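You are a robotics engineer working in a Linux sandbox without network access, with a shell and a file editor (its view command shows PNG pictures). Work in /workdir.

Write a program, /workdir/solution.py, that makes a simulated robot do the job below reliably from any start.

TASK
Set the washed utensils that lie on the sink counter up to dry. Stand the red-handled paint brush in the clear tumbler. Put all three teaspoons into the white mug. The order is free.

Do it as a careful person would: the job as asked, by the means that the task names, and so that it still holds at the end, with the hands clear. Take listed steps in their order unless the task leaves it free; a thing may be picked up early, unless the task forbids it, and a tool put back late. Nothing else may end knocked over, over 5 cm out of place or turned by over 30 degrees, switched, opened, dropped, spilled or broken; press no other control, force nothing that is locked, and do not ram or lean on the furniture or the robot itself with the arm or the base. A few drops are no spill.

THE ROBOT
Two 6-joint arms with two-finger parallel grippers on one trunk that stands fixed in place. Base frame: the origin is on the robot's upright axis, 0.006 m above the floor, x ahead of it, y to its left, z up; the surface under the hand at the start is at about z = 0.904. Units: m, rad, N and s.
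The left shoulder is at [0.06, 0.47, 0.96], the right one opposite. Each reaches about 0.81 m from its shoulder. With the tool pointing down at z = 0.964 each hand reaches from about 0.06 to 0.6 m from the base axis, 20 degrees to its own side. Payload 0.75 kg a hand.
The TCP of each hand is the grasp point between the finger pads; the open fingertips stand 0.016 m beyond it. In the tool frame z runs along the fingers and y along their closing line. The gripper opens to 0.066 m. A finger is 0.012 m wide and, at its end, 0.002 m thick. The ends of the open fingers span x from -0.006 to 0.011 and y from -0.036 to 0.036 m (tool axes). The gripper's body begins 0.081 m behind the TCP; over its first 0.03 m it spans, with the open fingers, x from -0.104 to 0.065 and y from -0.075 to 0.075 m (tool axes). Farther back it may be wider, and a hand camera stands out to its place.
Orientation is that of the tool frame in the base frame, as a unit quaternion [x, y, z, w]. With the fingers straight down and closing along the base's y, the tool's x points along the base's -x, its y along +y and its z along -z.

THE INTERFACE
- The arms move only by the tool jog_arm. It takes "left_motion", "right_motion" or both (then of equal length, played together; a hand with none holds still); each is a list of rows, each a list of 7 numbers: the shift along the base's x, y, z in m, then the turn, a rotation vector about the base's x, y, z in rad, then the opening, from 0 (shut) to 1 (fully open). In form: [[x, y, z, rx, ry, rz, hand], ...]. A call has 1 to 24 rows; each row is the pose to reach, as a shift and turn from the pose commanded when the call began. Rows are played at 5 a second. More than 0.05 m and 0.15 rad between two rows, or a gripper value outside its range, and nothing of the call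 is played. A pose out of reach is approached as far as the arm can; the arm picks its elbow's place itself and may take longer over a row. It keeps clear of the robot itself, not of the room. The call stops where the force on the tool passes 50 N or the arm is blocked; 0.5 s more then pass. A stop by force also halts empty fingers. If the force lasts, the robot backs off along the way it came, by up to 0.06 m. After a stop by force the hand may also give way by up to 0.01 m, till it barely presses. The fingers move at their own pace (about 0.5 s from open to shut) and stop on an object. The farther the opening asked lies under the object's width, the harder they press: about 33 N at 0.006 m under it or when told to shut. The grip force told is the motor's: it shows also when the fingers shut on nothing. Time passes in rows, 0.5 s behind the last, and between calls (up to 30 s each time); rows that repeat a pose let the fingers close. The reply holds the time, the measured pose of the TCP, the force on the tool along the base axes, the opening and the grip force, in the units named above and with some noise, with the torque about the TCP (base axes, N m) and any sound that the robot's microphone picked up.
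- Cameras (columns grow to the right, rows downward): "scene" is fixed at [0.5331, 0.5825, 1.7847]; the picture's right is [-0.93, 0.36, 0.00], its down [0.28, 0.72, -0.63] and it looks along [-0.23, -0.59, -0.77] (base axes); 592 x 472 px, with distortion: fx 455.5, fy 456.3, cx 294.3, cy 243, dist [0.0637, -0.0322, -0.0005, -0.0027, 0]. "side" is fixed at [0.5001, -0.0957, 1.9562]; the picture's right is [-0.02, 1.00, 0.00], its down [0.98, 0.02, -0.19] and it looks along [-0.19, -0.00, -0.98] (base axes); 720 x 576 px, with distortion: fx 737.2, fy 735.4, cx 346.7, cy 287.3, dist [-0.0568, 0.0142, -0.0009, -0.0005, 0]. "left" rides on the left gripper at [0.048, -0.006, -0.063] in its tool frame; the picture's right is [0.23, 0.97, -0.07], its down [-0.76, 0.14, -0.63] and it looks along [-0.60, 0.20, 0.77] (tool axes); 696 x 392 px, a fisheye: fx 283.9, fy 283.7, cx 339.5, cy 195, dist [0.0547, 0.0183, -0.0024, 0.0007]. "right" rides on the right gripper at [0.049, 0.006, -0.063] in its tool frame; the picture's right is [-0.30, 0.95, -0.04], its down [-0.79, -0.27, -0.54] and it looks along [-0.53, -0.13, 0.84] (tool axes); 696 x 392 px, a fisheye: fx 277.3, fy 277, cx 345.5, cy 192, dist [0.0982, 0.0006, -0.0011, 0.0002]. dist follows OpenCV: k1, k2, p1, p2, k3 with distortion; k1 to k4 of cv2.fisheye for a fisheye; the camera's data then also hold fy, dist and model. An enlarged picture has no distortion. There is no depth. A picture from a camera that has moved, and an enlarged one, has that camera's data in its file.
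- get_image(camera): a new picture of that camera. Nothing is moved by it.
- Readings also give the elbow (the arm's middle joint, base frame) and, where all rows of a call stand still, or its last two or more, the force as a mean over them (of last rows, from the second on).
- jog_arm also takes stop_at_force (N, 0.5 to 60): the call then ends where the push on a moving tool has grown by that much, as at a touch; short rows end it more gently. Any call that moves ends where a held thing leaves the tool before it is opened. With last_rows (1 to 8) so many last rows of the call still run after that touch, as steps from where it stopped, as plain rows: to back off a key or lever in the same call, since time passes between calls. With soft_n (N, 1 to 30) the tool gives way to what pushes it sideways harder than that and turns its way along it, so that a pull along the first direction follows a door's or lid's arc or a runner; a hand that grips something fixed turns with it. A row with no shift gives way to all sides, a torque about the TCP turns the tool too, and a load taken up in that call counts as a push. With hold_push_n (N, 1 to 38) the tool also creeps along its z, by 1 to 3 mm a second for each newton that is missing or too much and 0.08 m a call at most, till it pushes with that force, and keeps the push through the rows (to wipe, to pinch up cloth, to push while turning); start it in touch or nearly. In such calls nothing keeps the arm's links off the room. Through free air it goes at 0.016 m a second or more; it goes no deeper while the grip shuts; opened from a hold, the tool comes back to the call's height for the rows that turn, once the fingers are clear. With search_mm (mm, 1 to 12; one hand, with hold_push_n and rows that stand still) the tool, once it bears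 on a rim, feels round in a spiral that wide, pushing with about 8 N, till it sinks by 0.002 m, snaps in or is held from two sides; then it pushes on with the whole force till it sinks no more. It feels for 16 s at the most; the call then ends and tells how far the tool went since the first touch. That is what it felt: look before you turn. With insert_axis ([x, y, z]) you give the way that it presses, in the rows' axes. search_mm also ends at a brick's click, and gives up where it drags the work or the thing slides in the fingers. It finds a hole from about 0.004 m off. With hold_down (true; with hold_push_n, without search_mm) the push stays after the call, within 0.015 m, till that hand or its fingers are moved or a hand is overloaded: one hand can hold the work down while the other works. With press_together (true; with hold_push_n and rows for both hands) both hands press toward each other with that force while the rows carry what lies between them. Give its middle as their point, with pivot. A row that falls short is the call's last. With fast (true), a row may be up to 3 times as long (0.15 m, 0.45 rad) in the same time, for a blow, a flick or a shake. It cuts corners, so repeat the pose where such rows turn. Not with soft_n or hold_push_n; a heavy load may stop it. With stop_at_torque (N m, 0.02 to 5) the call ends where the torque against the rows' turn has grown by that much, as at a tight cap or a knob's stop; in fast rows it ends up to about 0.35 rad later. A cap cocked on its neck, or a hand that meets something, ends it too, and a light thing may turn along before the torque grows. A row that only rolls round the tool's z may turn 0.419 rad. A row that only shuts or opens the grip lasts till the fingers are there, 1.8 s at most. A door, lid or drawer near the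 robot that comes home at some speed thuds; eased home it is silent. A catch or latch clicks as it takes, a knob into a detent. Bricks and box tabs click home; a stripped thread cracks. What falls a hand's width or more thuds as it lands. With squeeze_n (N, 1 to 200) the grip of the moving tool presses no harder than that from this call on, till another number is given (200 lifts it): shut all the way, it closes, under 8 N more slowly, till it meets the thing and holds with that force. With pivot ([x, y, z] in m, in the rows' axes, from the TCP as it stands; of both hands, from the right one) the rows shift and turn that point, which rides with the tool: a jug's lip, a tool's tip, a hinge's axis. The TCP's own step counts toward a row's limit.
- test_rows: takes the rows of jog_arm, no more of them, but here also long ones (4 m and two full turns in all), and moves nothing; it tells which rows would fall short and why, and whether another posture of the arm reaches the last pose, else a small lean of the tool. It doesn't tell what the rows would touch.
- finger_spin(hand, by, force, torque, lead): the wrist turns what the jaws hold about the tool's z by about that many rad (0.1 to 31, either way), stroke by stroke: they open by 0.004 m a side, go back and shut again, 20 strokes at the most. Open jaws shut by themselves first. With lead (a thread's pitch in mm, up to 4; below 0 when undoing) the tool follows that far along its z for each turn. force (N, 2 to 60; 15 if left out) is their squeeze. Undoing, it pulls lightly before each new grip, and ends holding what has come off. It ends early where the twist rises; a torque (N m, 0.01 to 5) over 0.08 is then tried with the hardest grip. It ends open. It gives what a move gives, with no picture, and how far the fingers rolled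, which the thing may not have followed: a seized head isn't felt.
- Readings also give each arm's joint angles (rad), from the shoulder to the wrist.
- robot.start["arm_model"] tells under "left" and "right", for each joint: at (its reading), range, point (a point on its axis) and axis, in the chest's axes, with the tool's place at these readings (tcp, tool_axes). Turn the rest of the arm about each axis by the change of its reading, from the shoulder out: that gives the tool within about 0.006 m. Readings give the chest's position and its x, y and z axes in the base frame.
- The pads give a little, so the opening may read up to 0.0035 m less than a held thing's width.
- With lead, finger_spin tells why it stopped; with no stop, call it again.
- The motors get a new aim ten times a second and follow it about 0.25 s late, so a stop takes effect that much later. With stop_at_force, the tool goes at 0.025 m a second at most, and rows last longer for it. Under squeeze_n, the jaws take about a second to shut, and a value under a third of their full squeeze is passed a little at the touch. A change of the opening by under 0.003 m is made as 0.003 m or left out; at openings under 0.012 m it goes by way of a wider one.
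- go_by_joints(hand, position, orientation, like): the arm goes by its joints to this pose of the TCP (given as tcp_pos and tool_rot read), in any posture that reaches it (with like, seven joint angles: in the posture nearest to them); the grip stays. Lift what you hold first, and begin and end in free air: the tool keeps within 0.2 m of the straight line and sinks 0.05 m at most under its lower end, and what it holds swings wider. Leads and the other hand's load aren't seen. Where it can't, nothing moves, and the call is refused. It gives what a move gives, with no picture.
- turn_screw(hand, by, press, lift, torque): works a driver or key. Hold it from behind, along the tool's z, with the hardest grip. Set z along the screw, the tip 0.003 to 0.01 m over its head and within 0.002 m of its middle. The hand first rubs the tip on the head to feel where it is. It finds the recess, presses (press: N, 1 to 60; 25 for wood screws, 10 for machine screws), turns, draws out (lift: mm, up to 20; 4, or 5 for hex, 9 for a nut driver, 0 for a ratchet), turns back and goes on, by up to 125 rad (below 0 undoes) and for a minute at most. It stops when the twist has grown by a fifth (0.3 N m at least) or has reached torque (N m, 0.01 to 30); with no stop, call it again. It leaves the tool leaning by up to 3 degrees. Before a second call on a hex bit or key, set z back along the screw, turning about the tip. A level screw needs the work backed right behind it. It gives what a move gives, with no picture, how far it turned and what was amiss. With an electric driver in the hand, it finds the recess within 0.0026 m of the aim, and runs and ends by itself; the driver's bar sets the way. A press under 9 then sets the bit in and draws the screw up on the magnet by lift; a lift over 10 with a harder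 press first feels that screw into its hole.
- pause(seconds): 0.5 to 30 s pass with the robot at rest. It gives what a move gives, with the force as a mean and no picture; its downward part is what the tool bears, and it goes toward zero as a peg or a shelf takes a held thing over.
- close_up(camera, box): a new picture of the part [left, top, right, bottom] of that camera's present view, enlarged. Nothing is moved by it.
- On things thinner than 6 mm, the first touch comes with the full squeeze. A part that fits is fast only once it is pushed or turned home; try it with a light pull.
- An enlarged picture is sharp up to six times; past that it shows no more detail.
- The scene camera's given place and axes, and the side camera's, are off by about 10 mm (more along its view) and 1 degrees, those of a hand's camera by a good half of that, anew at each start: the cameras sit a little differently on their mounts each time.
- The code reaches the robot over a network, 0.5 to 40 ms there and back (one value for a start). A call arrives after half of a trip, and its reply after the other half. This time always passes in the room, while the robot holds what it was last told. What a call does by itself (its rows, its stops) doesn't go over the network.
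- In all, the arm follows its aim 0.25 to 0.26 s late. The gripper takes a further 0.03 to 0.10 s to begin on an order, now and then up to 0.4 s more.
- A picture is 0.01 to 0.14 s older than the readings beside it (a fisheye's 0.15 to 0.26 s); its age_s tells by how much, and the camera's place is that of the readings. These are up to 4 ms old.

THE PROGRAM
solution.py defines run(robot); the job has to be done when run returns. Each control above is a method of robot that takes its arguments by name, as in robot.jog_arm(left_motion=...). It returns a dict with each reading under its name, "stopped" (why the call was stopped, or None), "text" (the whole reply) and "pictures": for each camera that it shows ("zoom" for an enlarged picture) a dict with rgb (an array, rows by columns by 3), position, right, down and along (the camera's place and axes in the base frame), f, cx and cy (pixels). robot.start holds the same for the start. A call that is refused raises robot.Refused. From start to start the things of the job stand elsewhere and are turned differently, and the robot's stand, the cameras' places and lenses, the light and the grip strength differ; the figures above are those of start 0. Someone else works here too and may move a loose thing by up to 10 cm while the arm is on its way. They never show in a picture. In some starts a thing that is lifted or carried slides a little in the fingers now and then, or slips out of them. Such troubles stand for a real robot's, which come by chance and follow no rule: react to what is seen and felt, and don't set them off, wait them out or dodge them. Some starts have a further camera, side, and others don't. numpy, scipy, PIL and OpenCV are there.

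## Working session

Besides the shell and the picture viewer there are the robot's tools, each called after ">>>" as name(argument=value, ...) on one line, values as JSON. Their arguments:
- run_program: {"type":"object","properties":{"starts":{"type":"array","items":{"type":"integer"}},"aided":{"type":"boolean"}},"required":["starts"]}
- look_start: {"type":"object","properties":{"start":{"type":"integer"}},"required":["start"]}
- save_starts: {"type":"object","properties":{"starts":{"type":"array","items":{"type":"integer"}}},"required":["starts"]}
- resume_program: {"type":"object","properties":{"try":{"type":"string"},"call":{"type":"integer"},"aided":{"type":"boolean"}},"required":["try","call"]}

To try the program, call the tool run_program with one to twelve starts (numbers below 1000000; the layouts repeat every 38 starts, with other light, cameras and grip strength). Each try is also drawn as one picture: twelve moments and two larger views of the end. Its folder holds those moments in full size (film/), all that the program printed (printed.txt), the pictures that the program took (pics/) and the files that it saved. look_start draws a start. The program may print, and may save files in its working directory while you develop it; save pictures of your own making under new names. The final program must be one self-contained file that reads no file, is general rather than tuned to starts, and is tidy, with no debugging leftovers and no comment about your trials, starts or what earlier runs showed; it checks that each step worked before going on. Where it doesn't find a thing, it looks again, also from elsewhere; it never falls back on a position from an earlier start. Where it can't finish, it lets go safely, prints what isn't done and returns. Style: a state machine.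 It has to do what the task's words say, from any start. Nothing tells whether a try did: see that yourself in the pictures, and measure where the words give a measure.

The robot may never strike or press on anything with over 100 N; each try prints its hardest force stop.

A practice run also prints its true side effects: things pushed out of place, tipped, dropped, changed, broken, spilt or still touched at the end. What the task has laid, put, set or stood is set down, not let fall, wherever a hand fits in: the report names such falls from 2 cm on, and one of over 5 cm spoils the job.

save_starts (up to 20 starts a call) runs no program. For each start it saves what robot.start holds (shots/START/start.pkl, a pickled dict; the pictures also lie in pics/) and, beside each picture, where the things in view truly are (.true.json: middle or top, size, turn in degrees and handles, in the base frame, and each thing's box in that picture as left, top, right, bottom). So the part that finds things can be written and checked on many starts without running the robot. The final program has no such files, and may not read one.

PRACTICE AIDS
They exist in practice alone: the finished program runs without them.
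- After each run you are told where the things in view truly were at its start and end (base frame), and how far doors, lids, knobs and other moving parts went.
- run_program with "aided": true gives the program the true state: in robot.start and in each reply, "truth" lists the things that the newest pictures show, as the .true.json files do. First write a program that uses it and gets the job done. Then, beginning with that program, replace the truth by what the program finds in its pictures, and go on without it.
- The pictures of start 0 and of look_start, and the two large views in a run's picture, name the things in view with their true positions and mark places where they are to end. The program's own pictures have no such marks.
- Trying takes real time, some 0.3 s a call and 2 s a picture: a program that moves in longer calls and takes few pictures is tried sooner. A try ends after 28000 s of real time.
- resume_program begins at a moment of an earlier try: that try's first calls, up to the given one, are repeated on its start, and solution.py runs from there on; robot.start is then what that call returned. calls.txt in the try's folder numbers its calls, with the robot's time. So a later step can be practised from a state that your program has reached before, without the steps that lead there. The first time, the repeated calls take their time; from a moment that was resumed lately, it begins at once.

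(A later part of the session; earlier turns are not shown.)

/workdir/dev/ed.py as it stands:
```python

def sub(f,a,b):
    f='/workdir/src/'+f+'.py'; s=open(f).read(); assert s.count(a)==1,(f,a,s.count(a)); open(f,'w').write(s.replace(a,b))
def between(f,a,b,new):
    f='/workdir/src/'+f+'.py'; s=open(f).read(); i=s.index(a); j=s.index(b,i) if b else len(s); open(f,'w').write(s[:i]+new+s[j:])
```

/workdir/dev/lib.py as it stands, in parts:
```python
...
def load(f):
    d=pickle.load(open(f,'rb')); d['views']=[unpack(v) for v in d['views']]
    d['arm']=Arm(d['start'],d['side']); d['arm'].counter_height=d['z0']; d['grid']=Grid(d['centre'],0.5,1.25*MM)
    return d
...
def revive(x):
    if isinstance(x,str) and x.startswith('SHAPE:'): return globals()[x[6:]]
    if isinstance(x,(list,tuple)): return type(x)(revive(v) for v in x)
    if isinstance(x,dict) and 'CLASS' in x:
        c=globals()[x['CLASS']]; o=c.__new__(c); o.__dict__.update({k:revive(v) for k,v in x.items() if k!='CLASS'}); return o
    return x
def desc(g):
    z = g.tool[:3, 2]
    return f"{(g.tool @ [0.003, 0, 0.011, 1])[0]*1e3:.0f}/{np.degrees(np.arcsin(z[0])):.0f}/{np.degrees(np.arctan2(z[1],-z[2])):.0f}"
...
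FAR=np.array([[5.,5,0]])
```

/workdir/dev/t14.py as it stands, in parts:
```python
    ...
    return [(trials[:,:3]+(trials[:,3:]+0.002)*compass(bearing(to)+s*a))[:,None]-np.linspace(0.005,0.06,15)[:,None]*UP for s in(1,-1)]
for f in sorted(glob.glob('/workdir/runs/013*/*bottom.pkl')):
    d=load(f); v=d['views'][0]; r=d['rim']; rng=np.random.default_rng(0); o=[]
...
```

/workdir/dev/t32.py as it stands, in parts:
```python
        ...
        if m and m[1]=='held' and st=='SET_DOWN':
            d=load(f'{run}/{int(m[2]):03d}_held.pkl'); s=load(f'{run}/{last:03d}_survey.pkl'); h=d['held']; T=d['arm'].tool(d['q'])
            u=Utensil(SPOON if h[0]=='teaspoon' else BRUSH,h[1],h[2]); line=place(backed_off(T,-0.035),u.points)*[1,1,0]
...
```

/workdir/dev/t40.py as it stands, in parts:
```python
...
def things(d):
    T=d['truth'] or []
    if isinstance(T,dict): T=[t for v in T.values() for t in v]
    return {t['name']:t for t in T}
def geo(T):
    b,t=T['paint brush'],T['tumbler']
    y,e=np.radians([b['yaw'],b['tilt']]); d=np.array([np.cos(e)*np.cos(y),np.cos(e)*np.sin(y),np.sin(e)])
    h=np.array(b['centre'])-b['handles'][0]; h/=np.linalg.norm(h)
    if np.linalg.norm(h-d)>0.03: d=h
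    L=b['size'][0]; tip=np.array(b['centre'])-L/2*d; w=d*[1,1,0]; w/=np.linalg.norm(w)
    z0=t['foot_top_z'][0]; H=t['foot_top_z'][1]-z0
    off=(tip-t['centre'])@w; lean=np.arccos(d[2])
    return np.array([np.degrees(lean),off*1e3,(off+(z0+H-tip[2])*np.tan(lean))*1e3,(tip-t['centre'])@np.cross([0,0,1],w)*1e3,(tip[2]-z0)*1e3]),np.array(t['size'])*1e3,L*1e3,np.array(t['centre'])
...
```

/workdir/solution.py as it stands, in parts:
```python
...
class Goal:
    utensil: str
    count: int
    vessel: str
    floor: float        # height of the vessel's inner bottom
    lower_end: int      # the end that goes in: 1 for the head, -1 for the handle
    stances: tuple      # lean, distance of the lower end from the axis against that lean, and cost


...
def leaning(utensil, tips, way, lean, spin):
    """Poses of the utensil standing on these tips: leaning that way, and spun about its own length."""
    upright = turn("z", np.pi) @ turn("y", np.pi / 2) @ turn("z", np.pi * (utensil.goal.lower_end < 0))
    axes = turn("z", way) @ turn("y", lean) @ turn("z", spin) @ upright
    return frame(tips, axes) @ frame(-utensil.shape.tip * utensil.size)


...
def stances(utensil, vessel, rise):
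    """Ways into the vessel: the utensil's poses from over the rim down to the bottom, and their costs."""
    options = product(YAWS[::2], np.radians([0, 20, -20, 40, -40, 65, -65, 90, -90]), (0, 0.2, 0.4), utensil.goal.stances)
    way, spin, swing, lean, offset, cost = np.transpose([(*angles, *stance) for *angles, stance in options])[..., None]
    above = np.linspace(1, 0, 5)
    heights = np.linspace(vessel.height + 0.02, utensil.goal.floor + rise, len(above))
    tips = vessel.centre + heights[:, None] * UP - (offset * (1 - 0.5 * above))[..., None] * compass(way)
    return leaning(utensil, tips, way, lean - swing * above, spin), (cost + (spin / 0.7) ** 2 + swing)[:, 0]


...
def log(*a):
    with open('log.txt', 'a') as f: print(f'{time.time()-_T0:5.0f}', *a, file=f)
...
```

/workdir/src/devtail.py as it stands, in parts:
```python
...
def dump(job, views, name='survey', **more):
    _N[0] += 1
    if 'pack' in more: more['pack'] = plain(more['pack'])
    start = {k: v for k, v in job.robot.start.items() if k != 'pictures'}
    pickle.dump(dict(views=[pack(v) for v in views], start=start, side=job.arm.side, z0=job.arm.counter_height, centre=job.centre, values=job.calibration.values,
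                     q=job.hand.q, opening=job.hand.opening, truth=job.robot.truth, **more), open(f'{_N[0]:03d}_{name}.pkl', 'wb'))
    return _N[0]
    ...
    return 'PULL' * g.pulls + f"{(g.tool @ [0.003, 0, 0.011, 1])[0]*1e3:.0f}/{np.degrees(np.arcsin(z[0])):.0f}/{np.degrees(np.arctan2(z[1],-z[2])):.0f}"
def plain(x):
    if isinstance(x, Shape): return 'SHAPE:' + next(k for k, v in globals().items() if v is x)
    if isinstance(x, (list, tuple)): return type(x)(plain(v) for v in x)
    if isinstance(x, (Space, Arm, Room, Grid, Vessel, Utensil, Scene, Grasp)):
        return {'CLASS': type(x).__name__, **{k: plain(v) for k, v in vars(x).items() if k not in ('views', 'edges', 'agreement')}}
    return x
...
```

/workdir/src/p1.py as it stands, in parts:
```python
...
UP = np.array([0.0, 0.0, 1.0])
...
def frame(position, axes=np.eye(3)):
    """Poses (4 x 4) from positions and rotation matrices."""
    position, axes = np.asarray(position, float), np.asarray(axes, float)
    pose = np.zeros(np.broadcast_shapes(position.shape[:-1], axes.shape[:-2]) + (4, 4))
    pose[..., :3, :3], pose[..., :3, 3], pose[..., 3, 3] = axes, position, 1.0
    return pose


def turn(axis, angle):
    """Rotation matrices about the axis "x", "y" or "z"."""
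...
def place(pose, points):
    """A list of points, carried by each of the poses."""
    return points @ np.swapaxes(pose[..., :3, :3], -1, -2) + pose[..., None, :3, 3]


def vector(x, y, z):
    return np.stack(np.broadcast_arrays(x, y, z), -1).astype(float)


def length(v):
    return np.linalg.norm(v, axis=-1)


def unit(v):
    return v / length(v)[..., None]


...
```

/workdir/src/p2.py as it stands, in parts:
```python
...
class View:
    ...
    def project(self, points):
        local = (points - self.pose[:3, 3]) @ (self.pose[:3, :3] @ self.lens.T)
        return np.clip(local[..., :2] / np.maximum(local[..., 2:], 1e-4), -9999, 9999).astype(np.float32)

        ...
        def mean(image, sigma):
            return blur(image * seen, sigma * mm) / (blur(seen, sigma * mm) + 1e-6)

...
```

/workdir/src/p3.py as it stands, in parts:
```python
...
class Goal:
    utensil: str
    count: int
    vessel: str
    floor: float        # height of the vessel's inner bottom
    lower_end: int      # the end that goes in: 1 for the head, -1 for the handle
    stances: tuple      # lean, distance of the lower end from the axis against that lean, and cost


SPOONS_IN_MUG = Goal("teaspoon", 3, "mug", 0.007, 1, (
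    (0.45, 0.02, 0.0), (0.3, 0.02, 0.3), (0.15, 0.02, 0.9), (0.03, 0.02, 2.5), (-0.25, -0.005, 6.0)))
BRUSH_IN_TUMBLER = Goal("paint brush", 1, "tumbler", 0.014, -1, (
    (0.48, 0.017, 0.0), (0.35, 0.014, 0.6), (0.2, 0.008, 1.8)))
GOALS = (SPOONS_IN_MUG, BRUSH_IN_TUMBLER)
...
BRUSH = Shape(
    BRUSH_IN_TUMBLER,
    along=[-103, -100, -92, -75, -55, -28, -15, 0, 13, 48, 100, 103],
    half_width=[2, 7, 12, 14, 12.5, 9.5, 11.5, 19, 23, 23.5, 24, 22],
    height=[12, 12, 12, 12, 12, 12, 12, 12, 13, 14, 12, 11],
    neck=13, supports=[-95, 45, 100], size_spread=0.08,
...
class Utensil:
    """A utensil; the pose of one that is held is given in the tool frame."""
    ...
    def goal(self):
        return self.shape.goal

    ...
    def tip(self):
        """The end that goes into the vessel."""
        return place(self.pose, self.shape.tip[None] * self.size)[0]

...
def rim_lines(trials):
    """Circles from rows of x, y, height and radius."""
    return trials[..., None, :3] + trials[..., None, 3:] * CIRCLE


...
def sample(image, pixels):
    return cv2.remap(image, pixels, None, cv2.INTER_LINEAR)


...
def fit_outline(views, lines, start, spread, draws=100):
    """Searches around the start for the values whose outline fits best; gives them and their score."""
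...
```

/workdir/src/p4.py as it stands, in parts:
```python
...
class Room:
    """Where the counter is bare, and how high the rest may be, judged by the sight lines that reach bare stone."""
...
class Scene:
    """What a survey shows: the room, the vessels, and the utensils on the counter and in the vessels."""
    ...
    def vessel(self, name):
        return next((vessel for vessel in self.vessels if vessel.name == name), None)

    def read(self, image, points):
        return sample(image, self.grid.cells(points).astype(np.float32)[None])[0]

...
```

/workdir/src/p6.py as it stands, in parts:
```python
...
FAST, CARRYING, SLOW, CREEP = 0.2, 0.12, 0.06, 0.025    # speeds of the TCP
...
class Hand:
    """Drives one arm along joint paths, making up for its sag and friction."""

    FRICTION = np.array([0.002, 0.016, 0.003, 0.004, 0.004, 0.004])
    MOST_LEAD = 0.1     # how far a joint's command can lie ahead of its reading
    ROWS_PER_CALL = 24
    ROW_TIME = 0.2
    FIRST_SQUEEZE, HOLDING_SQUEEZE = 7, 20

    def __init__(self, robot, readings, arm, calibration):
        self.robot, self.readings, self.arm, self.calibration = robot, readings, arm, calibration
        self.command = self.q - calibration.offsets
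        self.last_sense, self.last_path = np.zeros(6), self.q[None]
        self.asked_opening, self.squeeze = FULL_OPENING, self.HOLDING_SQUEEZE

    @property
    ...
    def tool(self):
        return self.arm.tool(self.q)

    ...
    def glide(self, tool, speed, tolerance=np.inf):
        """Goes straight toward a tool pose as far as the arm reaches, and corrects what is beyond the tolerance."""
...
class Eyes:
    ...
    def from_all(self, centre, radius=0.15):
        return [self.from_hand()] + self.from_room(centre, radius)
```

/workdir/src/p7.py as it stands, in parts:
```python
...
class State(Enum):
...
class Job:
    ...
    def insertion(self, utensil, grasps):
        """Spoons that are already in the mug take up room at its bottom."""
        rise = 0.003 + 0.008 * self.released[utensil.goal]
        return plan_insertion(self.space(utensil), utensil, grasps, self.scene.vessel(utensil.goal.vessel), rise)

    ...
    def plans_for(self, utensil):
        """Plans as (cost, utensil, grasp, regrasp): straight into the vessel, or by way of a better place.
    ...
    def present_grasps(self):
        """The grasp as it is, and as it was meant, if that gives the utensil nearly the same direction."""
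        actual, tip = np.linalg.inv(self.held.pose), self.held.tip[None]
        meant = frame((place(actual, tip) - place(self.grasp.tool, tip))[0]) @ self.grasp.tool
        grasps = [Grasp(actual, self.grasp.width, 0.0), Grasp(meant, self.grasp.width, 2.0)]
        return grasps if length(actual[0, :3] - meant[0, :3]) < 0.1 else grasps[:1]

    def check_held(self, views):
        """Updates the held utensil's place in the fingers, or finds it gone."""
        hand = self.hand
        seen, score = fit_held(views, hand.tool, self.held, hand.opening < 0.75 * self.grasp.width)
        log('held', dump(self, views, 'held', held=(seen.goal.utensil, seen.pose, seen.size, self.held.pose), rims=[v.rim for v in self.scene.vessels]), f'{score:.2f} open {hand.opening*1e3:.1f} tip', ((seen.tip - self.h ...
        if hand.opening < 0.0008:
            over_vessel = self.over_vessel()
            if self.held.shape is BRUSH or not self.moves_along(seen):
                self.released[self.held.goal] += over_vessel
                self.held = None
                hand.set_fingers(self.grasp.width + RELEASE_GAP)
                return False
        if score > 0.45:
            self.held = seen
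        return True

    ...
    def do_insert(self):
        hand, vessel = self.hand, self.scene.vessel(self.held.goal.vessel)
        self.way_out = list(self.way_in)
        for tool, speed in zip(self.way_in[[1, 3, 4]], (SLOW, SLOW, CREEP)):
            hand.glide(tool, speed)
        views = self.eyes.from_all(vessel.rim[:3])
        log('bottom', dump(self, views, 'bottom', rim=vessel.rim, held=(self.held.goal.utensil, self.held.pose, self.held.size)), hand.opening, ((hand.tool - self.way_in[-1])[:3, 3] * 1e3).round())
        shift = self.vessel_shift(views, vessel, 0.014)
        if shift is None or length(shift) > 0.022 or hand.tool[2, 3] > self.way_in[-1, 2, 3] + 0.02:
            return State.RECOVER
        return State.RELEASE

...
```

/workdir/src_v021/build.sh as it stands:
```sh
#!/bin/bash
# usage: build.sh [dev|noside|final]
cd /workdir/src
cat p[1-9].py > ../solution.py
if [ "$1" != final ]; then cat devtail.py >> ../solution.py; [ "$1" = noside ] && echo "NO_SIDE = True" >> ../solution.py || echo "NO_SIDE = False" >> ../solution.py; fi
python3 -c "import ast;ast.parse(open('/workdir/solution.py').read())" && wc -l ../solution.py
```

```bash
cd /workdir/dev; cat lib.py | head -50; cat ../src/p2.py | sed -n 1,175p
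```

```text
import pickle,time,sys,glob
exec(''.join(open(f).read() for f in sorted(glob.glob('/workdir/src/p[1-9].py'))))
np.set_printoptions(precision=3,suppress=True,linewidth=200)
def unpack(d):
    L=d['lens']; T=d['told']
    v=View(d['camera'],dict(rgb=cv2.imdecode(d['rgb'],1),f=L[0,0],cx=L[0,2],cy=L[1,2],position=T[:3,3],right=T[:3,0],down=T[:3,1],along=T[:3,2]))
    v.pose=d['pose']; v.clear=cv2.imdecode(d['clear'],0).astype(np.float32); v.edges*=v.clear[...,None]
    return v
def load(f):
    d=pickle.load(open(f,'rb')); d['views']=[unpack(v) for v in d['views']]
    d['arm']=Arm(d['start'],d['side']); d['arm'].counter_height=d['z0']; d['grid']=Grid(d['centre'],0.5,1.25*MM)
    return d
def col(x,n=300): return cv2.resize(cv2.applyColorMap((np.clip(x,0,1)*255).astype(np.uint8),cv2.COLORMAP_TURBO),(n,n),interpolation=cv2.INTER_NEAREST)
def sheet(ims,n,f='/tmp/a.jpg'):
    ims=list(ims)+[ims[0]*0]*(-len(ims)%n); cv2.imwrite(f,np.vstack([np.hstack(ims[i:i+n]) for i in range(0,len(ims),n)]).astype(np.uint8))
SURVEYS=sorted(glob.glob('/workdir/runs/00[78]_start*/001_survey.pkl'),key=lambda f:int(f.split('start')[1].split('/')[0]))
def tag(f): return f.split('start')[1].split('/')[0]
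def log(*a): pass
def revive(x):
    if isinstance(x,str) and x.startswith('SHAPE:'): return globals()[x[6:]]
    if isinstance(x,(list,tuple)): return type(x)(revive(v) for v in x)
    if isinstance(x,dict) and 'CLASS' in x:
        c=globals()[x['CLASS']]; o=c.__new__(c); o.__dict__.update({k:revive(v) for k,v in x.items() if k!='CLASS'}); return o
    return x
def desc(g):
    z = g.tool[:3, 2]
    return f"{(g.tool @ [0.003, 0, 0.011, 1])[0]*1e3:.0f}/{np.degrees(np.arcsin(z[0])):.0f}/{np.degrees(np.arctan2(z[1],-z[2])):.0f}"
def dump(*a,**k): pass
light=lambda x:x
FAR=np.array([[5.,5,0]])


# ---------------------------------------------------------------- pictures and calibration

def camera_pose(picture):
    axes = np.array([picture["right"], picture["down"], picture["along"]]).T
    return frame(picture["position"], Rotation.from_matrix(axes).as_matrix())


def tool_pose(readings, side):
    return frame(readings[side + "_tcp_pos"], Rotation.from_quat(readings[side + "_tool_rot"]).as_matrix())


def edge_field(image):
    """Direction of the local edges as cosine and sine of the doubled angle, whatever their contrast."""
    smooth = blur(image.astype(np.float32), 0.8)
    gx, gy = cv2.Scharr(smooth, -1, 1, 0) / 32, cv2.Scharr(smooth, -1, 0, 1) / 32
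    xx, yy, xy = (cv2.transform(g, np.full((1, 3), 1 / 3)) for g in (gx * gx, gy * gy, gx * gy))
    return np.dstack([yy - xx, -2 * xy]) / (xx + yy + 2.0)[..., None]


class View:
    """An undistorted picture with the pose of its camera."""

    def __init__(self, camera, picture):
        self.camera, self.rgb = camera, np.asarray(picture["rgb"])
        self.lens = np.array([[picture["f"], 0, picture["cx"]], [0, picture["f"], picture["cy"]], [0, 0, 1]])
        self.told = camera_pose(picture)
        self.pose = frame(-ROUGH_COUNTER_HEIGHT * UP) @ self.told
        self.clear = np.ones(self.rgb.shape[:2], np.float32)
        self.edges = blur(edge_field(self.rgb), 1.0)

    def softened(self):
        """The same view with wider edges, for a search from farther off."""
        twin = copy(self)
        twin.edges = blur(self.edges, 3.0)
        return twin

    def project(self, points):
        local = (points - self.pose[:3, 3]) @ (self.pose[:3, :3] @ self.lens.T)
        return np.clip(local[..., :2] / np.maximum(local[..., 2:], 1e-4), -9999, 9999).astype(np.float32)

    def sights(self, points):
        """Directions to the points in the camera's axes."""
        return unit((points - self.pose[:3, 3]) @ self.pose[:3, :3])

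    def hide(self, body, window=None):
        """Leaves out what lies behind a convex body, save what shows through its window."""
        clear = np.ones_like(self.clear)
        for points, value in ((body, 0), (window, 1)):
            if points is not None:
                cv2.fillConvexPoly(clear, cv2.convexHull(self.project(points).astype(np.int32)), value)
        self.clear, self.edges = self.clear * clear, self.edges * clear[..., None]

    def flat(self, image, grid, height=0.0):
        """The image as it would look from above if all that it shows lay at this height."""
        plane = np.array([[grid.cell, 0, grid.origin[0]], [0, grid.cell, grid.origin[1]], [0, 0, height]])
        plane[:, 2] -= self.pose[:3, 3]
        return cv2.warpPerspective(image, self.lens @ self.pose[:3, :3].T @ plane, (grid.size, grid.size),
                                   flags=cv2.INTER_LINEAR | cv2.WARP_INVERSE_MAP)

    def covers(self, grid, height=0.0):
        """The cells that the picture shows from steeply enough."""
        rows, columns = np.ogrid[:self.clear.shape[0], :self.clear.shape[1]]
        x, y = (columns - self.lens[0, 2]) / self.lens[0, 0], (rows - self.lens[1, 2]) / self.lens[1, 1]
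        rise = (x * self.pose[2, 0] + y * self.pose[2, 1] + self.pose[2, 2]) / np.sqrt(x * x + y * y + 1)
        return (self.flat(self.clear * (rise < -0.3), grid, height) > 0.99).astype(np.float32)

    def speckle(self, grid):
        """The stone's pattern from above, freed of light and shade; zero where it isn't seen."""
        seen, mm = self.covers(grid), MM / grid.cell
        grey = self.flat(cv2.cvtColor(self.rgb, cv2.COLOR_RGB2GRAY).astype(np.float32), grid)

        def mean(image, sigma):
            return blur(image * seen, sigma * mm) / (blur(seen, sigma * mm) + 1e-6)

        band = (mean(grey, 1) - mean(grey, 4)) * seen
        return np.clip(band / np.sqrt(mean(band * band, 6) + 2.0), -2.5, 2.5)


def likeness(first, second):
    """How well two patterns agree around each cell: 0 by chance, 1 at the best."""
    both, one, other = (blur(image, 3.2) for image in (first * second, first * first, second * second))
    return both / np.sqrt((one + 0.1) * (other + 0.1))


def match_patches(first, second, half, reach, count):
    """Cells of the first pattern, and the cells where their surroundings recur in the second."""
    side, rim = 2 * half + 1, half + reach
    usable = (cv2.blur(first * first, (side, side)) > 0.4) & (cv2.blur(second * second, (side, side)) > 0.2)
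    usable = usable[rim:-rim, rim:-rim]
    gap = max(int(np.sqrt(usable.sum() / count)), half)
    pairs = []
    for r, c in np.argwhere(usable[::gap, ::gap]) * gap + rim:
        fit = cv2.matchTemplate(second[r - rim:r + rim + 1, c - rim:c + rim + 1],
                                first[r - half:r + half + 1, c - half:c + half + 1], cv2.TM_CCOEFF_NORMED)
        _, top, _, (u, v) = cv2.minMaxLoc(fit)
        if top > 0.45 and 0 < u < 2 * reach and 0 < v < 2 * reach:
            before, after = fit[[v, v - 1], [u - 1, u]], fit[[v, v + 1], [u + 1, u]]
            peak = (after - before) / (2 * (2 * top - after - before) + 1e-9)
            pairs.append([[c, r], peak + [c + u - reach, r + v - reach]])
    if len(pairs) >= 10:
        pairs = np.array(pairs)
        agree = cv2.findHomography(pairs[:, 0], pairs[:, 1], cv2.RANSAC, 1.5)[1].ravel() > 0
        if agree.sum() >= 10:
            return pairs[agree, 0], pairs[agree, 1]
    return np.zeros((2, 0, 2))


class Calibration:
    """Joint offsets, camera mounts and counter height that make all pictures agree on the counter."""

    JOINT_SPREAD = [0.001, 0.005, 0.005, 0.05, 0.05, 0.05]
    MOUNT_SPREAD = [0.005, 0.005, 0.01] + [0.007] * 3
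    FIXED_SPREAD = [0.01, 0.01, 0.02] + [0.017] * 3
    HEIGHT_SPREAD = 0.015

    def __init__(self, start, arm, fixed_cameras):
        self.arm, self.cameras = arm, [arm.side] + fixed_cameras
        self.mount = np.linalg.inv(tool_pose(start, arm.side)) @ camera_pose(start["pictures"][arm.side])
        self.spread = np.array([self.HEIGHT_SPREAD] + self.JOINT_SPREAD + self.MOUNT_SPREAD
                               + self.FIXED_SPREAD * len(fixed_cameras))
        self.values = np.zeros(len(self.spread))
        self.shots, self.ties = [], {}

    @property
    def offsets(self):
        return self.values[1:7]

    def tools(self, told, values):
        """True tool poses at the told poses of the hand camera."""
        q = self.arm.joints(self.arm.from_base(told @ np.linalg.inv(self.mount)))
        rise = self.arm.counter_height - ROUGH_COUNTER_HEIGHT - values[0]
        return frame(rise * UP) @ self.arm.tool(q + values[1:7])

    def poses(self, values):
        """True camera poses of all shots."""
        camera, told = (np.array(column) for column in zip(*self.shots))
        poses = frame(-(ROUGH_COUNTER_HEIGHT + values[0]) * UP) @ told
        poses[camera == 0] = self.tools(told[camera == 0], values) @ self.mount
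        return poses @ nudge(values[7:].reshape(-1, 6))[camera]

    def enter(self, view):
        view.number = len(self.shots)
        self.shots.append((self.cameras.index(view.camera), view.told))
        view.pose = self.poses(self.values)[-1]

    def improve(self, views, grid, rough):
        """Ties the views together by their speckle, searching widely while the calibration is rough."""
        stages = [(grid.coarser(1.6), 10, 35, 100), (grid, 11, 6, 40)] if rough else []
        for raster, half, reach, count in stages + [(grid, 11, 4, 40)]:
            patterns = [(view, view.speckle(raster)) for view in views]
            for (one, first), (other, second) in combinations(patterns, 2):
                here, there = match_patches(first, second, half, reach, count)
                self.ties[one.number, other.number] = np.stack(
                    [one.sights(raster.points(here)), other.sights(raster.points(there))], 1)
            self.solve()
            poses = self.poses(self.values)
            for view in views:
                view.pose = poses[view.number]

    def solve(self):
        shots = np.repeat(list(self.ties), [len(rays) for rays in self.ties.values()], 0)
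        sights = np.concatenate(list(self.ties.values()))

        def misfit(scaled):
            poses = self.poses(scaled * self.spread)[shots]
            rays = np.einsum("...ij,...j->...i", poses[..., :3, :3], sights)
            hits = poses[..., :2, 3] - rays[..., :2] * (poses[..., 2, 3] / rays[..., 2])[..., None]
            gaps = (hits[:, 0] - hits[:, 1]).ravel() / (1.5 * MM)
            return np.r_[gaps / (1 + gaps**2) ** 0.25, scaled]

        self.values = optimize.least_squares(misfit, self.values / self.spread, max_nfev=25).x * self.spread
        self.arm.counter_height = ROUGH_COUNTER_HEIGHT + self.values[0]
```

```bash
cd /workdir/dev; cat > t41.py <<'E'
from lib import *
import re
np.set_printoptions(precision=1,suppress=True,linewidth=200)
exec(open('t40.py').read().split('rows=[]')[0].split('linewidth=200)')[1])
def mine(T,u,rim):
    P=T@u.pose; tip=place(P,vector(-0.103*u.size,0,0.008)[None])[0]; d=P[:3,0]; w=unit(d*[1,1,0]); lean=np.arccos(d[2]); off=(tip-rim[:3])@w
    return np.array([np.degrees(lean),off*1e3,(off+(rim[2]-tip[2])*np.tan(lean))*1e3,(tip-rim[:3])@np.cross(UP,w)*1e3,(tip[2]-rim[2])*1e3])
rows=[]
for run in sorted(sum((glob.glob('/workdir/runs/'+a) for a in sys.argv[1:]),[])):
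    bs=sorted(glob.glob(run+'/*bottom.pkl'))
    if not bs: continue
    d=load(bs[-1])
    if d['held'][0]!='paint brush': continue
    try: a,S,L,c0=geo(things(d))
    except Exception: continue
    a[4]-=S[2]; T=d['arm'].tool(d['q']); u=Utensil(BRUSH,*d['held'][1:3]); v=d['views'][0]
    rim,sc=fit_outline([v],rim_lines,d['rim'],[0.008,0.008,0.008,0],150)
    ins=sample(v.clear,v.project(rim_lines(rim))[None]).mean()
    e0=a-mine(T,u,d['rim']); e1=a-mine(T,u,rim)
    h=[pickle.load(open(f,'rb')) for f in sorted(glob.glob(run+'/*.pkl')) if f<bs[-1] and f.endswith(('held.pkl','hover.pkl'))]
    k=max(i for i,x in enumerate(h) if 'lying' in x); u0=Utensil(BRUSH,h[k+1]['held'][3],u.size)
    e2=a-mine(T,u0,d['rim']); e3=a-mine(T,u0,rim)
    print(run.split('/')[-1][1:].replace('start',''),e0,'%.2f %.2f'%(sc,ins),e1,'nominal',e3)
    rows.append([e0,e1,e2,e3])
print(np.mean(rows,0));print(np.std(rows,0))
E
OMP_NUM_THREADS=1 python3 t41.py '018_*' '02[0-4]_*' | sed -E 's/  +/ /g'
```

```text
18_0 [ 2.4 -5.5 -5.1 0.8 6.3] 0.69 0.67 [ 2.4 -6.1 -6. 1.8 6.8] nominal [-0.3 2. -0.3 -0.5 3.2]
18_27 [ 2.5 -4.7 -5.9 0.2 8.9] 0.55 0.37 [ 2.5 -1.9 -1.4 -2.1 5.6] nominal [-0.5 4.5 4.9 -2.2 -1.8]
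18_28 [-0.1 0.5 -2.1 1.3 3.6] 0.60 0.65 [-0.1 1.4 -2.2 2.4 5.2] nominal [-0.9 3.9 0.5 0.1 2.3]
18_29 [ 1.4 -3.6 -3.9 1.2 4.5] 0.66 0.67 [ 1.4 -1.6 -2.1 1.2 4.8] nominal [ 0.4 2. 2.8 -0.1 -0.4]
18_31 [-1.4 2.9 2.2 1.2 -2.9] 0.65 0.53 [-1.4 7.3 8.1 -1.9 -5.8] nominal [-2.9 11.7 12.3 -1.8 -9.4]
18_32 [ 0.3 -2.3 0.3 -3.3 -4. ] 0.68 0.55 [ 0.3 -0.8 2. -4.5 -4.5] nominal [-0.4 2.7 2.9 0.2 -1.6]
18_33 [ 0. -0.5 -0.8 -0.2 0.7] 0.64 0.57 [ 0. 0.5 0.5 -2.2 0.1] nominal [-2.3 5.8 4. -1.2 -2.9]
18_34 [ 0.8 -0.2 0. -1.2 0.8] 0.64 0.53 [ 0.8 -0.6 -0.9 -0.3 1.9] nominal [-1.9 5. 2. 0.2 -0.6]
18_36 [ 2.8 -7. -6.3 1.3 6.6] 0.67 0.61 [ 2.8 -6.2 -4.9 1.8 5.6] nominal [ 0.8 0.3 -0.2 0.5 2.9]
18_37 [ 7.8 -15.8 -10.5 3. 10.8] 0.63 0.55 [ 7.8 -20.8 -15.8 3.6 11.5] nominal [-0.1 3.7 3.2 -0.1 0.5]
20_51 [-0.8 0.4 -2.3 1.3 3.6] 0.72 0.65 [-0.8 -1. -3.2 1.1 2.9] nominal [-3. 5.7 1.7 0.8 0.2]
20_63 [-0.1 0.7 -3.4 -1.3 7.4] 0.68 0.47 [-0.1 -1.6 -6.3 -2.1 8.5] nominal [-0.3 1.8 -0.1 1.9 2.5]
21_39 [-0.7 0.5 -2.2 1.5 2.9] 0.66 0.71 [-0.7 1. -1.8 1. 3. ] nominal [-1.1 4.1 1.8 0.1 1.1]
21_40 [ 2. -5.5 -5. 0.6 4.6] 0.69 0.63 [ 2. -5.8 -5.8 -1.5 5.5] nominal [ 0.9 -2.8 -2.8 -2.1 2.3]
21_41 [-1. 1. -2.4 0.7 3. ] 0.68 0.67 [-1. 3. 0.6 2.5 1.5] nominal [-1.7 6.6 5.5 1.4 -2.8]
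21_42 [ 3.1 -9.4 -6.9 -2. 5.5] 0.70 0.61 [ 3.1 -10.2 -8.5 -0.9 7.1] nominal [-1.2 2. -1. 0.7 2.9]
21_57 [ 1.3 -0.9 -0.5 -0. 3. ] 0.75 0.80 [ 1.3 -0.1 -0.1 0.4 3.6] nominal [ 0.3 2.5 -0.5 0.9 6.5]
21_64 [ 2.7 -5.4 -6.2 1.3 7.2] 0.65 0.53 [ 2.7 -9.1 -11.3 1.5 10.1] nominal [-3. 3.2 -1.5 1. 0.2]
21_73 [-0.9 1.2 -0.2 -0.6 1.2] 0.65 0.55 [-0.9 0.3 -3.1 -0.6 4.9] nominal [-1.9 6.5 0.9 0.8 6. ]
24_38 [ 1.4 -1.3 -2. -2.1 5. ] 0.66 0.61 [ 1.4 -0.3 -1.3 -0.6 5.9] nominal [ 0.2 1.6 0.3 -0.5 3.1]
24_39 [-0.7 -0.2 -2.8 0. 3. ] 0.64 0.67 [-0.7 -1.2 -4.4 1.2 4. ] nominal [-1.6 1.5 -1.9 0.9 1.8]
24_40 [ 1.4 -3.3 -4.3 0. 6.1] 0.73 0.59 [ 1.4 -5.6 -6.7 1. 6.2] nominal [ 0.1 -1.6 -2.3 1.3 1.7]
24_45 [ 1.1 -3.3 -5.4 1.5 6.9] 0.70 0.63 [ 1.1 -2.8 -4.6 0.8 6.4] nominal [-3.3 9.9 6.7 -0.7 -2.4]
24_46 [ 0.7 -1.7 -2.9 -1.9 5.4] 0.71 0.76 [ 0.7 -0.9 -1.5 -2.5 4.2] nominal [-1.3 3.7 1.8 -0.8 0.7]
24_50 [ 0.6 -1.8 -3.6 1.6 5.5] 0.68 0.69 [ 0.6 -2.7 -3.5 0.5 2.8] nominal [-0.1 0.5 0.9 1. -2.1]
24_62 [ 0.7 -0. 0.3 0.3 2.4] 0.73 0.63 [ 0.7 -2.2 -1.8 -0. 2.4] nominal [-6.1 13.1 9.8 0.3 -9. ]
24_74 [ 3.3 -8.2 -7.1 2.7 7.6] 0.69 0.61 [ 3.3 -6.8 -6. -0. 8.2] nominal [-0.3 2.8 1.3 -1.4 2. ]
[[ 1.1 -2.7 -3.3 0.3 4.3]
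 [ 1.1 -2.8 -3.4 0. 4.4]
 [-1.2 3.9 2.1 0.3 0.1]
 [-1.2 3.8 2. 0. 0.3]]
[[1.9 4. 2.8 1.5 3.2]
 [1.9 5.1 4.4 1.8 3.7]
 [1.5 3.6 3.1 1. 2.9]
 [1.5 3.5 3.5 1.1 3.6]]
```

```bash
cd /workdir/dev; cat t33.py; ls -t | head -20; ls *.pkl cache* 2>/dev/null | head; grep -l plans_for *.py
```

```text
from lib import *
for f in ['021_start45/020_survey.pkl','021_start45/025_survey.pkl']+[x[14:] for x in sorted(glob.glob('/workdir/runs/021_start39/*survey.pkl'))[2:4]]+['021_start46/016_survey.pkl']:
    d=load('/workdir/runs/'+f); V=d['views']; S=Scene(V,Room(V,d['grid'],d['arm'].shoulder,FAR),[],0)
    for u in S.lying:
        sp=Space(d['arm'],S.room,S.vessels,[o.body for o in S.lying+S.standing if o is not u]+[S.mug_handle]); t=time.time(); P=pull_options(sp,u); t=time.time()-t
        print(f[9:15],u.goal.utensil,length((u.pose[:3,3]-d['arm'].shoulder)[:2]).round(3),len(P),f'{t:.2f}',[(desc(g),round(float(g.cost),1)) for G in (P,grasp_options(u,False)) for g in sorted(workable(sp,u,G),key=lambda g:g.cost)[:3]])
t41.py
t40.py
lean.py
pull.py
t33.py
t32.py
t31.py
flip.py
t28.py
t26.py
t30.py
t29.py
t27.py
t25.py
t24.py
t23.py
tr.py
t22.py
t11.py
t21.py
```

```bash
cd /workdir/dev; mkdir -p scenes; cat > t42.py <<'E'
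from lib import *
import os
exec('def plain'+open('../src/devtail.py').read().split('def plain')[1].split('light =')[0])
seen=set(); todo=[]
for run in sorted(glob.glob('/workdir/runs/0[12]*_start*'),reverse=True):
    n=int(run.split('start')[1]); hs=sorted(glob.glob(run+'/*hover.pkl'))
    if n in seen or int(run.split('/')[-1][:3])<13: continue
    hs=[h for h in hs if pickle.load(open(h,'rb'))['lying'][0]=='paint brush']
    if not hs: continue
    seen.add(n); todo.append((n,[f for f in sorted(glob.glob(run+'/*survey.pkl')) if f<hs[0]][-1],run+'/001_survey.pkl'))
for n,f,first in todo[int(sys.argv[1])::2]:
    try:
        e=load(first); R0=Room(e['views'],e['grid'],e['arm'].shoulder,FAR)
        d=load(f); V=d['views']; S=Scene(V,Room(V,d['grid'],d['arm'].shoulder,FAR,R0),[],0)
        pickle.dump(plain((S,d['arm'])),open(f'scenes/{n:03d}.pkl','wb'))
    except Exception as x: print(n,repr(x))
E
export OMP_NUM_THREADS=1; (python3 t42.py 0 & python3 t42.py 1; wait) 2>&1 | tail; ls scenes | wc -l
```

```text
54
```

```bash
cd /workdir/dev; cat > t43.py <<'E'
from lib import *
class R: start=dict(pictures={})
for f in sorted(glob.glob('scenes/*.pkl'))[int(sys.argv[1])::2]:
    S,arm=revive(pickle.load(open(f,'rb'))); j=Job(R); j.arm,j.scene=arm,S; j.released[SPOONS_IN_MUG]=3
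    b=[u for u in S.lying if u.shape is BRUSH]
    if not b or not S.vessel('tumbler'): print(f[7:10],'none'); continue
    b=b[0]; out=[]
    for p in sorted(j.plans_for(b),key=lambda p:p[0])[:1]:
        g=p[3] or p[2]; c,_,T=j.insertion(b,[g]); P=T@np.linalg.inv(g.tool)
        alt=[]
        for dp in (-0.1,0.1):
            j.grasp=g; j.held=replace(b,pose=frame([0.003,0,0.01],turn('y',dp))@frame([-0.003,0,-0.01])@np.linalg.inv(g.tool))
            r=j.insertion(j.held,j.present_grasps()); alt.append(r and '%.0f'%np.degrees(np.arccos((r[2][-1]@j.held.pose)[2,0])))
        out+=['%.1f'%p[0],'move' if p[3] else '',desc(g),'lean %.0f-%.0f'%tuple(np.degrees(np.arccos(P[[0,-1],2,0]))),'spin %.0f'%np.degrees(np.arcsin(np.clip(P[-1,2,1]/np.hypot(P[-1,2,1],P[-1,2,2]),-1,1))),*alt]
    print(f[7:10],'%.2f'%length((S.vessel('tumbler').centre-arm.shoulder)[:2]),*out)
E
python3 - <<'E'
from ed import *
sub('p3','''    floor: float        # height of the vessel's inner bottom
''','''    floor: float        # height of the vessel's inner bottom
    rise: float         # how far over the bottom the lower end is aimed
''')
sub('p3','"mug", 0.007, 1, (','"mug", 0.007, 0.003, 1, (')
sub('p3','''BRUSH_IN_TUMBLER = Goal("paint brush", 1, "tumbler", 0.014, -1, (
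    (0.48, 0.017, 0.0), (0.35, 0.014, 0.6), (0.2, 0.008, 1.8)))''','''# The brush is top-heavy: it is laid against the rim, since it could tip the tumbler by falling there.
BRUSH_IN_TUMBLER = Goal("paint brush", 1, "tumbler", 0.014, -0.003, -1, (
    (0.6, 0.024, 0.0), (0.53, 0.019, 5.0), (0.42, 0.012, 15.0)))''')
sub('p7','rise = 0.003 + 0.008 * self.released[utensil.goal]','rise = utensil.goal.rise + 0.008 * self.released[utensil.goal]')
E
export OMP_NUM_THREADS=1; (python3 t43.py 0 >/tmp/o0 & python3 t43.py 1 >/tmp/o1; wait); sort /tmp/o0 /tmp/o1 | paste - - | column -t -s$'\t'
```

```text
bash: column: command not found
```

```bash
sort /tmp/o0 /tmp/o1 | sed 's/lean //; s/spin /s/'
```

```text
000 0.41 2.7 move 28/-20/0 34-34 s-0 34 34
001 0.58 1.6  30/-10/-7 34-34 s-20 34 34
002 0.63 0.8  29/-10/0 23-34 s0 34 34
003 0.35 0.6  29/-20/0 34-34 s0 34 34
004 0.45 0.6  29/-20/0 34-34 s0 34 34
005 0.49 4.2 move 28/-20/0 34-34 s-20 34 34
006 0.67 1.5  29/0/0 23-34 s-20 34 34
007 0.51 13.1 move 28/-20/0 34-34 s-0 34 34
008 0.62 0.8  30/-10/0 23-34 s0 34 34
009 0.49 0.6  29/-20/0 34-34 s-0 34 34
010 0.39 0.6  28/-20/0 34-34 s0 34 34
011 0.53 0.6  29/-20/0 34-34 s-0 34 34
012 0.67 1.5  30/0/0 23-34 s20 34 34
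013 0.63 0.9  28/-10/0 23-34 s0 34 34
014 0.61 1.1  29/0/0 34-34 s0 34 34
015 0.71 2.7  30/-10/7 11-34 s40 34 34
016 0.44 0.6  27/-20/0 34-34 s-0 34 34
017 0.74 3.4  30/0/7 11-34 s40 34 34
018 0.39 0.6  28/-20/0 34-34 s-0 34 34
019 0.39 0.6  29/-20/0 34-34 s-0 34 34
020 0.66 1.3  30/0/0 23-34 s0 34 34
021 0.63 0.9  28/-10/0 23-34 s0 34 34
022 0.53 3.1 move 28/-20/0 34-34 s0 34 34
023 0.69 2.1  29/-10/0 11-34 s-40 34 34
024 0.67 1.3  28/0/0 23-34 s0 34 34
025 0.66 1.6  29/0/0 23-34 s-0 34 34
026 0.44 0.6  28/-20/0 34-34 s-0 34 34
027 0.64 1.3  28/0/0 23-34 s0 34 34
028 0.46 0.8  29/-20/0 34-34 s-20 34 34
029 0.48 0.6  29/-20/0 34-34 s0 34 34
030 0.38 1.2  30/0/0 34-34 s0 34 34
031 0.65 4.1 move 28/-10/0 23-34 s-20 34 34
032 0.48 0.6  28/-20/0 34-34 s0 34 34
033 0.45 0.6  29/-10/0 34-34 s0 34 34
034 0.43 0.6  29/-20/0 34-34 s-0 34 34
035 0.46 3.0 move 29/-20/0 34-34 s-0 34 34
036 0.58 1.2  29/0/0 34-34 s0 34 34
037 0.45 1.3  28/0/0 34-34 s0 34 34
038 0.41 2.7 move 28/-20/0 34-34 s-0 34 34
039 0.58 1.5  29/-10/-7 34-34 s-20 34 34
040 0.63 0.8  29/-10/0 23-34 s0 34 34
041 0.36 0.6  29/-20/0 34-34 s-0 34 34
042 0.44 0.6  29/-20/0 34-34 s0 34 34
045 0.51 10.0 move 27/-20/0 34-34 s-20 34 34
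046 0.62 0.8  29/-10/0 23-34 s0 34 34
047 0.49 0.6  28/-20/0 34-34 s0 34 34
050 0.67 1.4  29/0/0 23-34 s-0 34 34
051 0.63 0.8  29/-10/0 23-34 s0 34 34
057 0.39 0.6  29/-20/0 34-34 s-0 34 34
062 0.67 1.3  28/0/0 23-34 s0 34 34
063 0.66 1.9  29/-10/0 23-34 s40 34 34
064 0.43 0.6  28/-20/0 34-34 s-0 34 34
073 0.46 3.3 move 29/-20/0 34-34 s-0 34 34
074 0.58 1.2  29/0/0 34-34 s-0 34 34
```

```bash
cd /workdir/dev; python3 - <<'E'
from ed import *
sub('p5','''    return leaning(utensil, tips, way, lean - swing * above, spin), (cost + (spin / 0.7) ** 2 + swing)[:, 0]''','''    poses = leaning(utensil, tips, way, lean * (1 - 0.1 * np.abs(np.sin(spin))) - swing * above, spin)
    return poses, (cost + (spin / utensil.goal.easy_spin) ** 2 + swing)[:, 0]''')
sub('p3','''    stances: tuple ''','''    easy_spin: float    # how far it may well be turned from leaning with its flat side
    stances: tuple ''')
sub('p3','0.007, 0.003, 1, (','0.007, 0.003, 1, 0.7, (')
sub('p3','-0.003, -1, (','-0.003, -1, 0.45, (')
sub('p7','''        for tool, speed in zip(self.way_in[[1, 3, 4]], (SLOW, SLOW, CREEP)):
            hand.glide(tool, speed)
''','''        for tool in self.way_in[[1, 3]]:
            hand.glide(tool, SLOW)
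        if self.held.shape is BRUSH:
            hand.squeeze = hand.LIGHT_SQUEEZE     # lets it turn in the fingers as it meets the tumbler
        hand.glide(self.way_in[-1], CREEP)
''')
sub('p7','''        hand = self.hand
        if self.way_out:
''','''        hand = self.hand
        hand.squeeze = hand.FIRM_SQUEEZE
        if self.way_out:
''')
E
sed -i 's/FIRST_SQUEEZE/LIGHT_SQUEEZE/g; s/HOLDING_SQUEEZE/FIRM_SQUEEZE/g' ../src/p6.py ../src/p7.py
cat > brushonly.py <<'E'
GOALS = GOALS[::-1]
_choose = Job.do_choose
Job.do_choose = lambda self: State.FINISH if self.released[BRUSH_IN_TUMBLER] else _choose(self)
_release = Job.do_release
def _rel(self):
    log('grip force', self.hand.readings[self.arm.side + '_gripper_force'])
    _release(self); dump(self, self.eyes.from_all(self.hand.tool[:3, 3], 0.25))
    return State.FINISH
Job.do_release = _rel
E
cd ..; src/build.sh dev; cat dev/brushonly.py >> solution.py
```

```text
1788 ../solution.py
```

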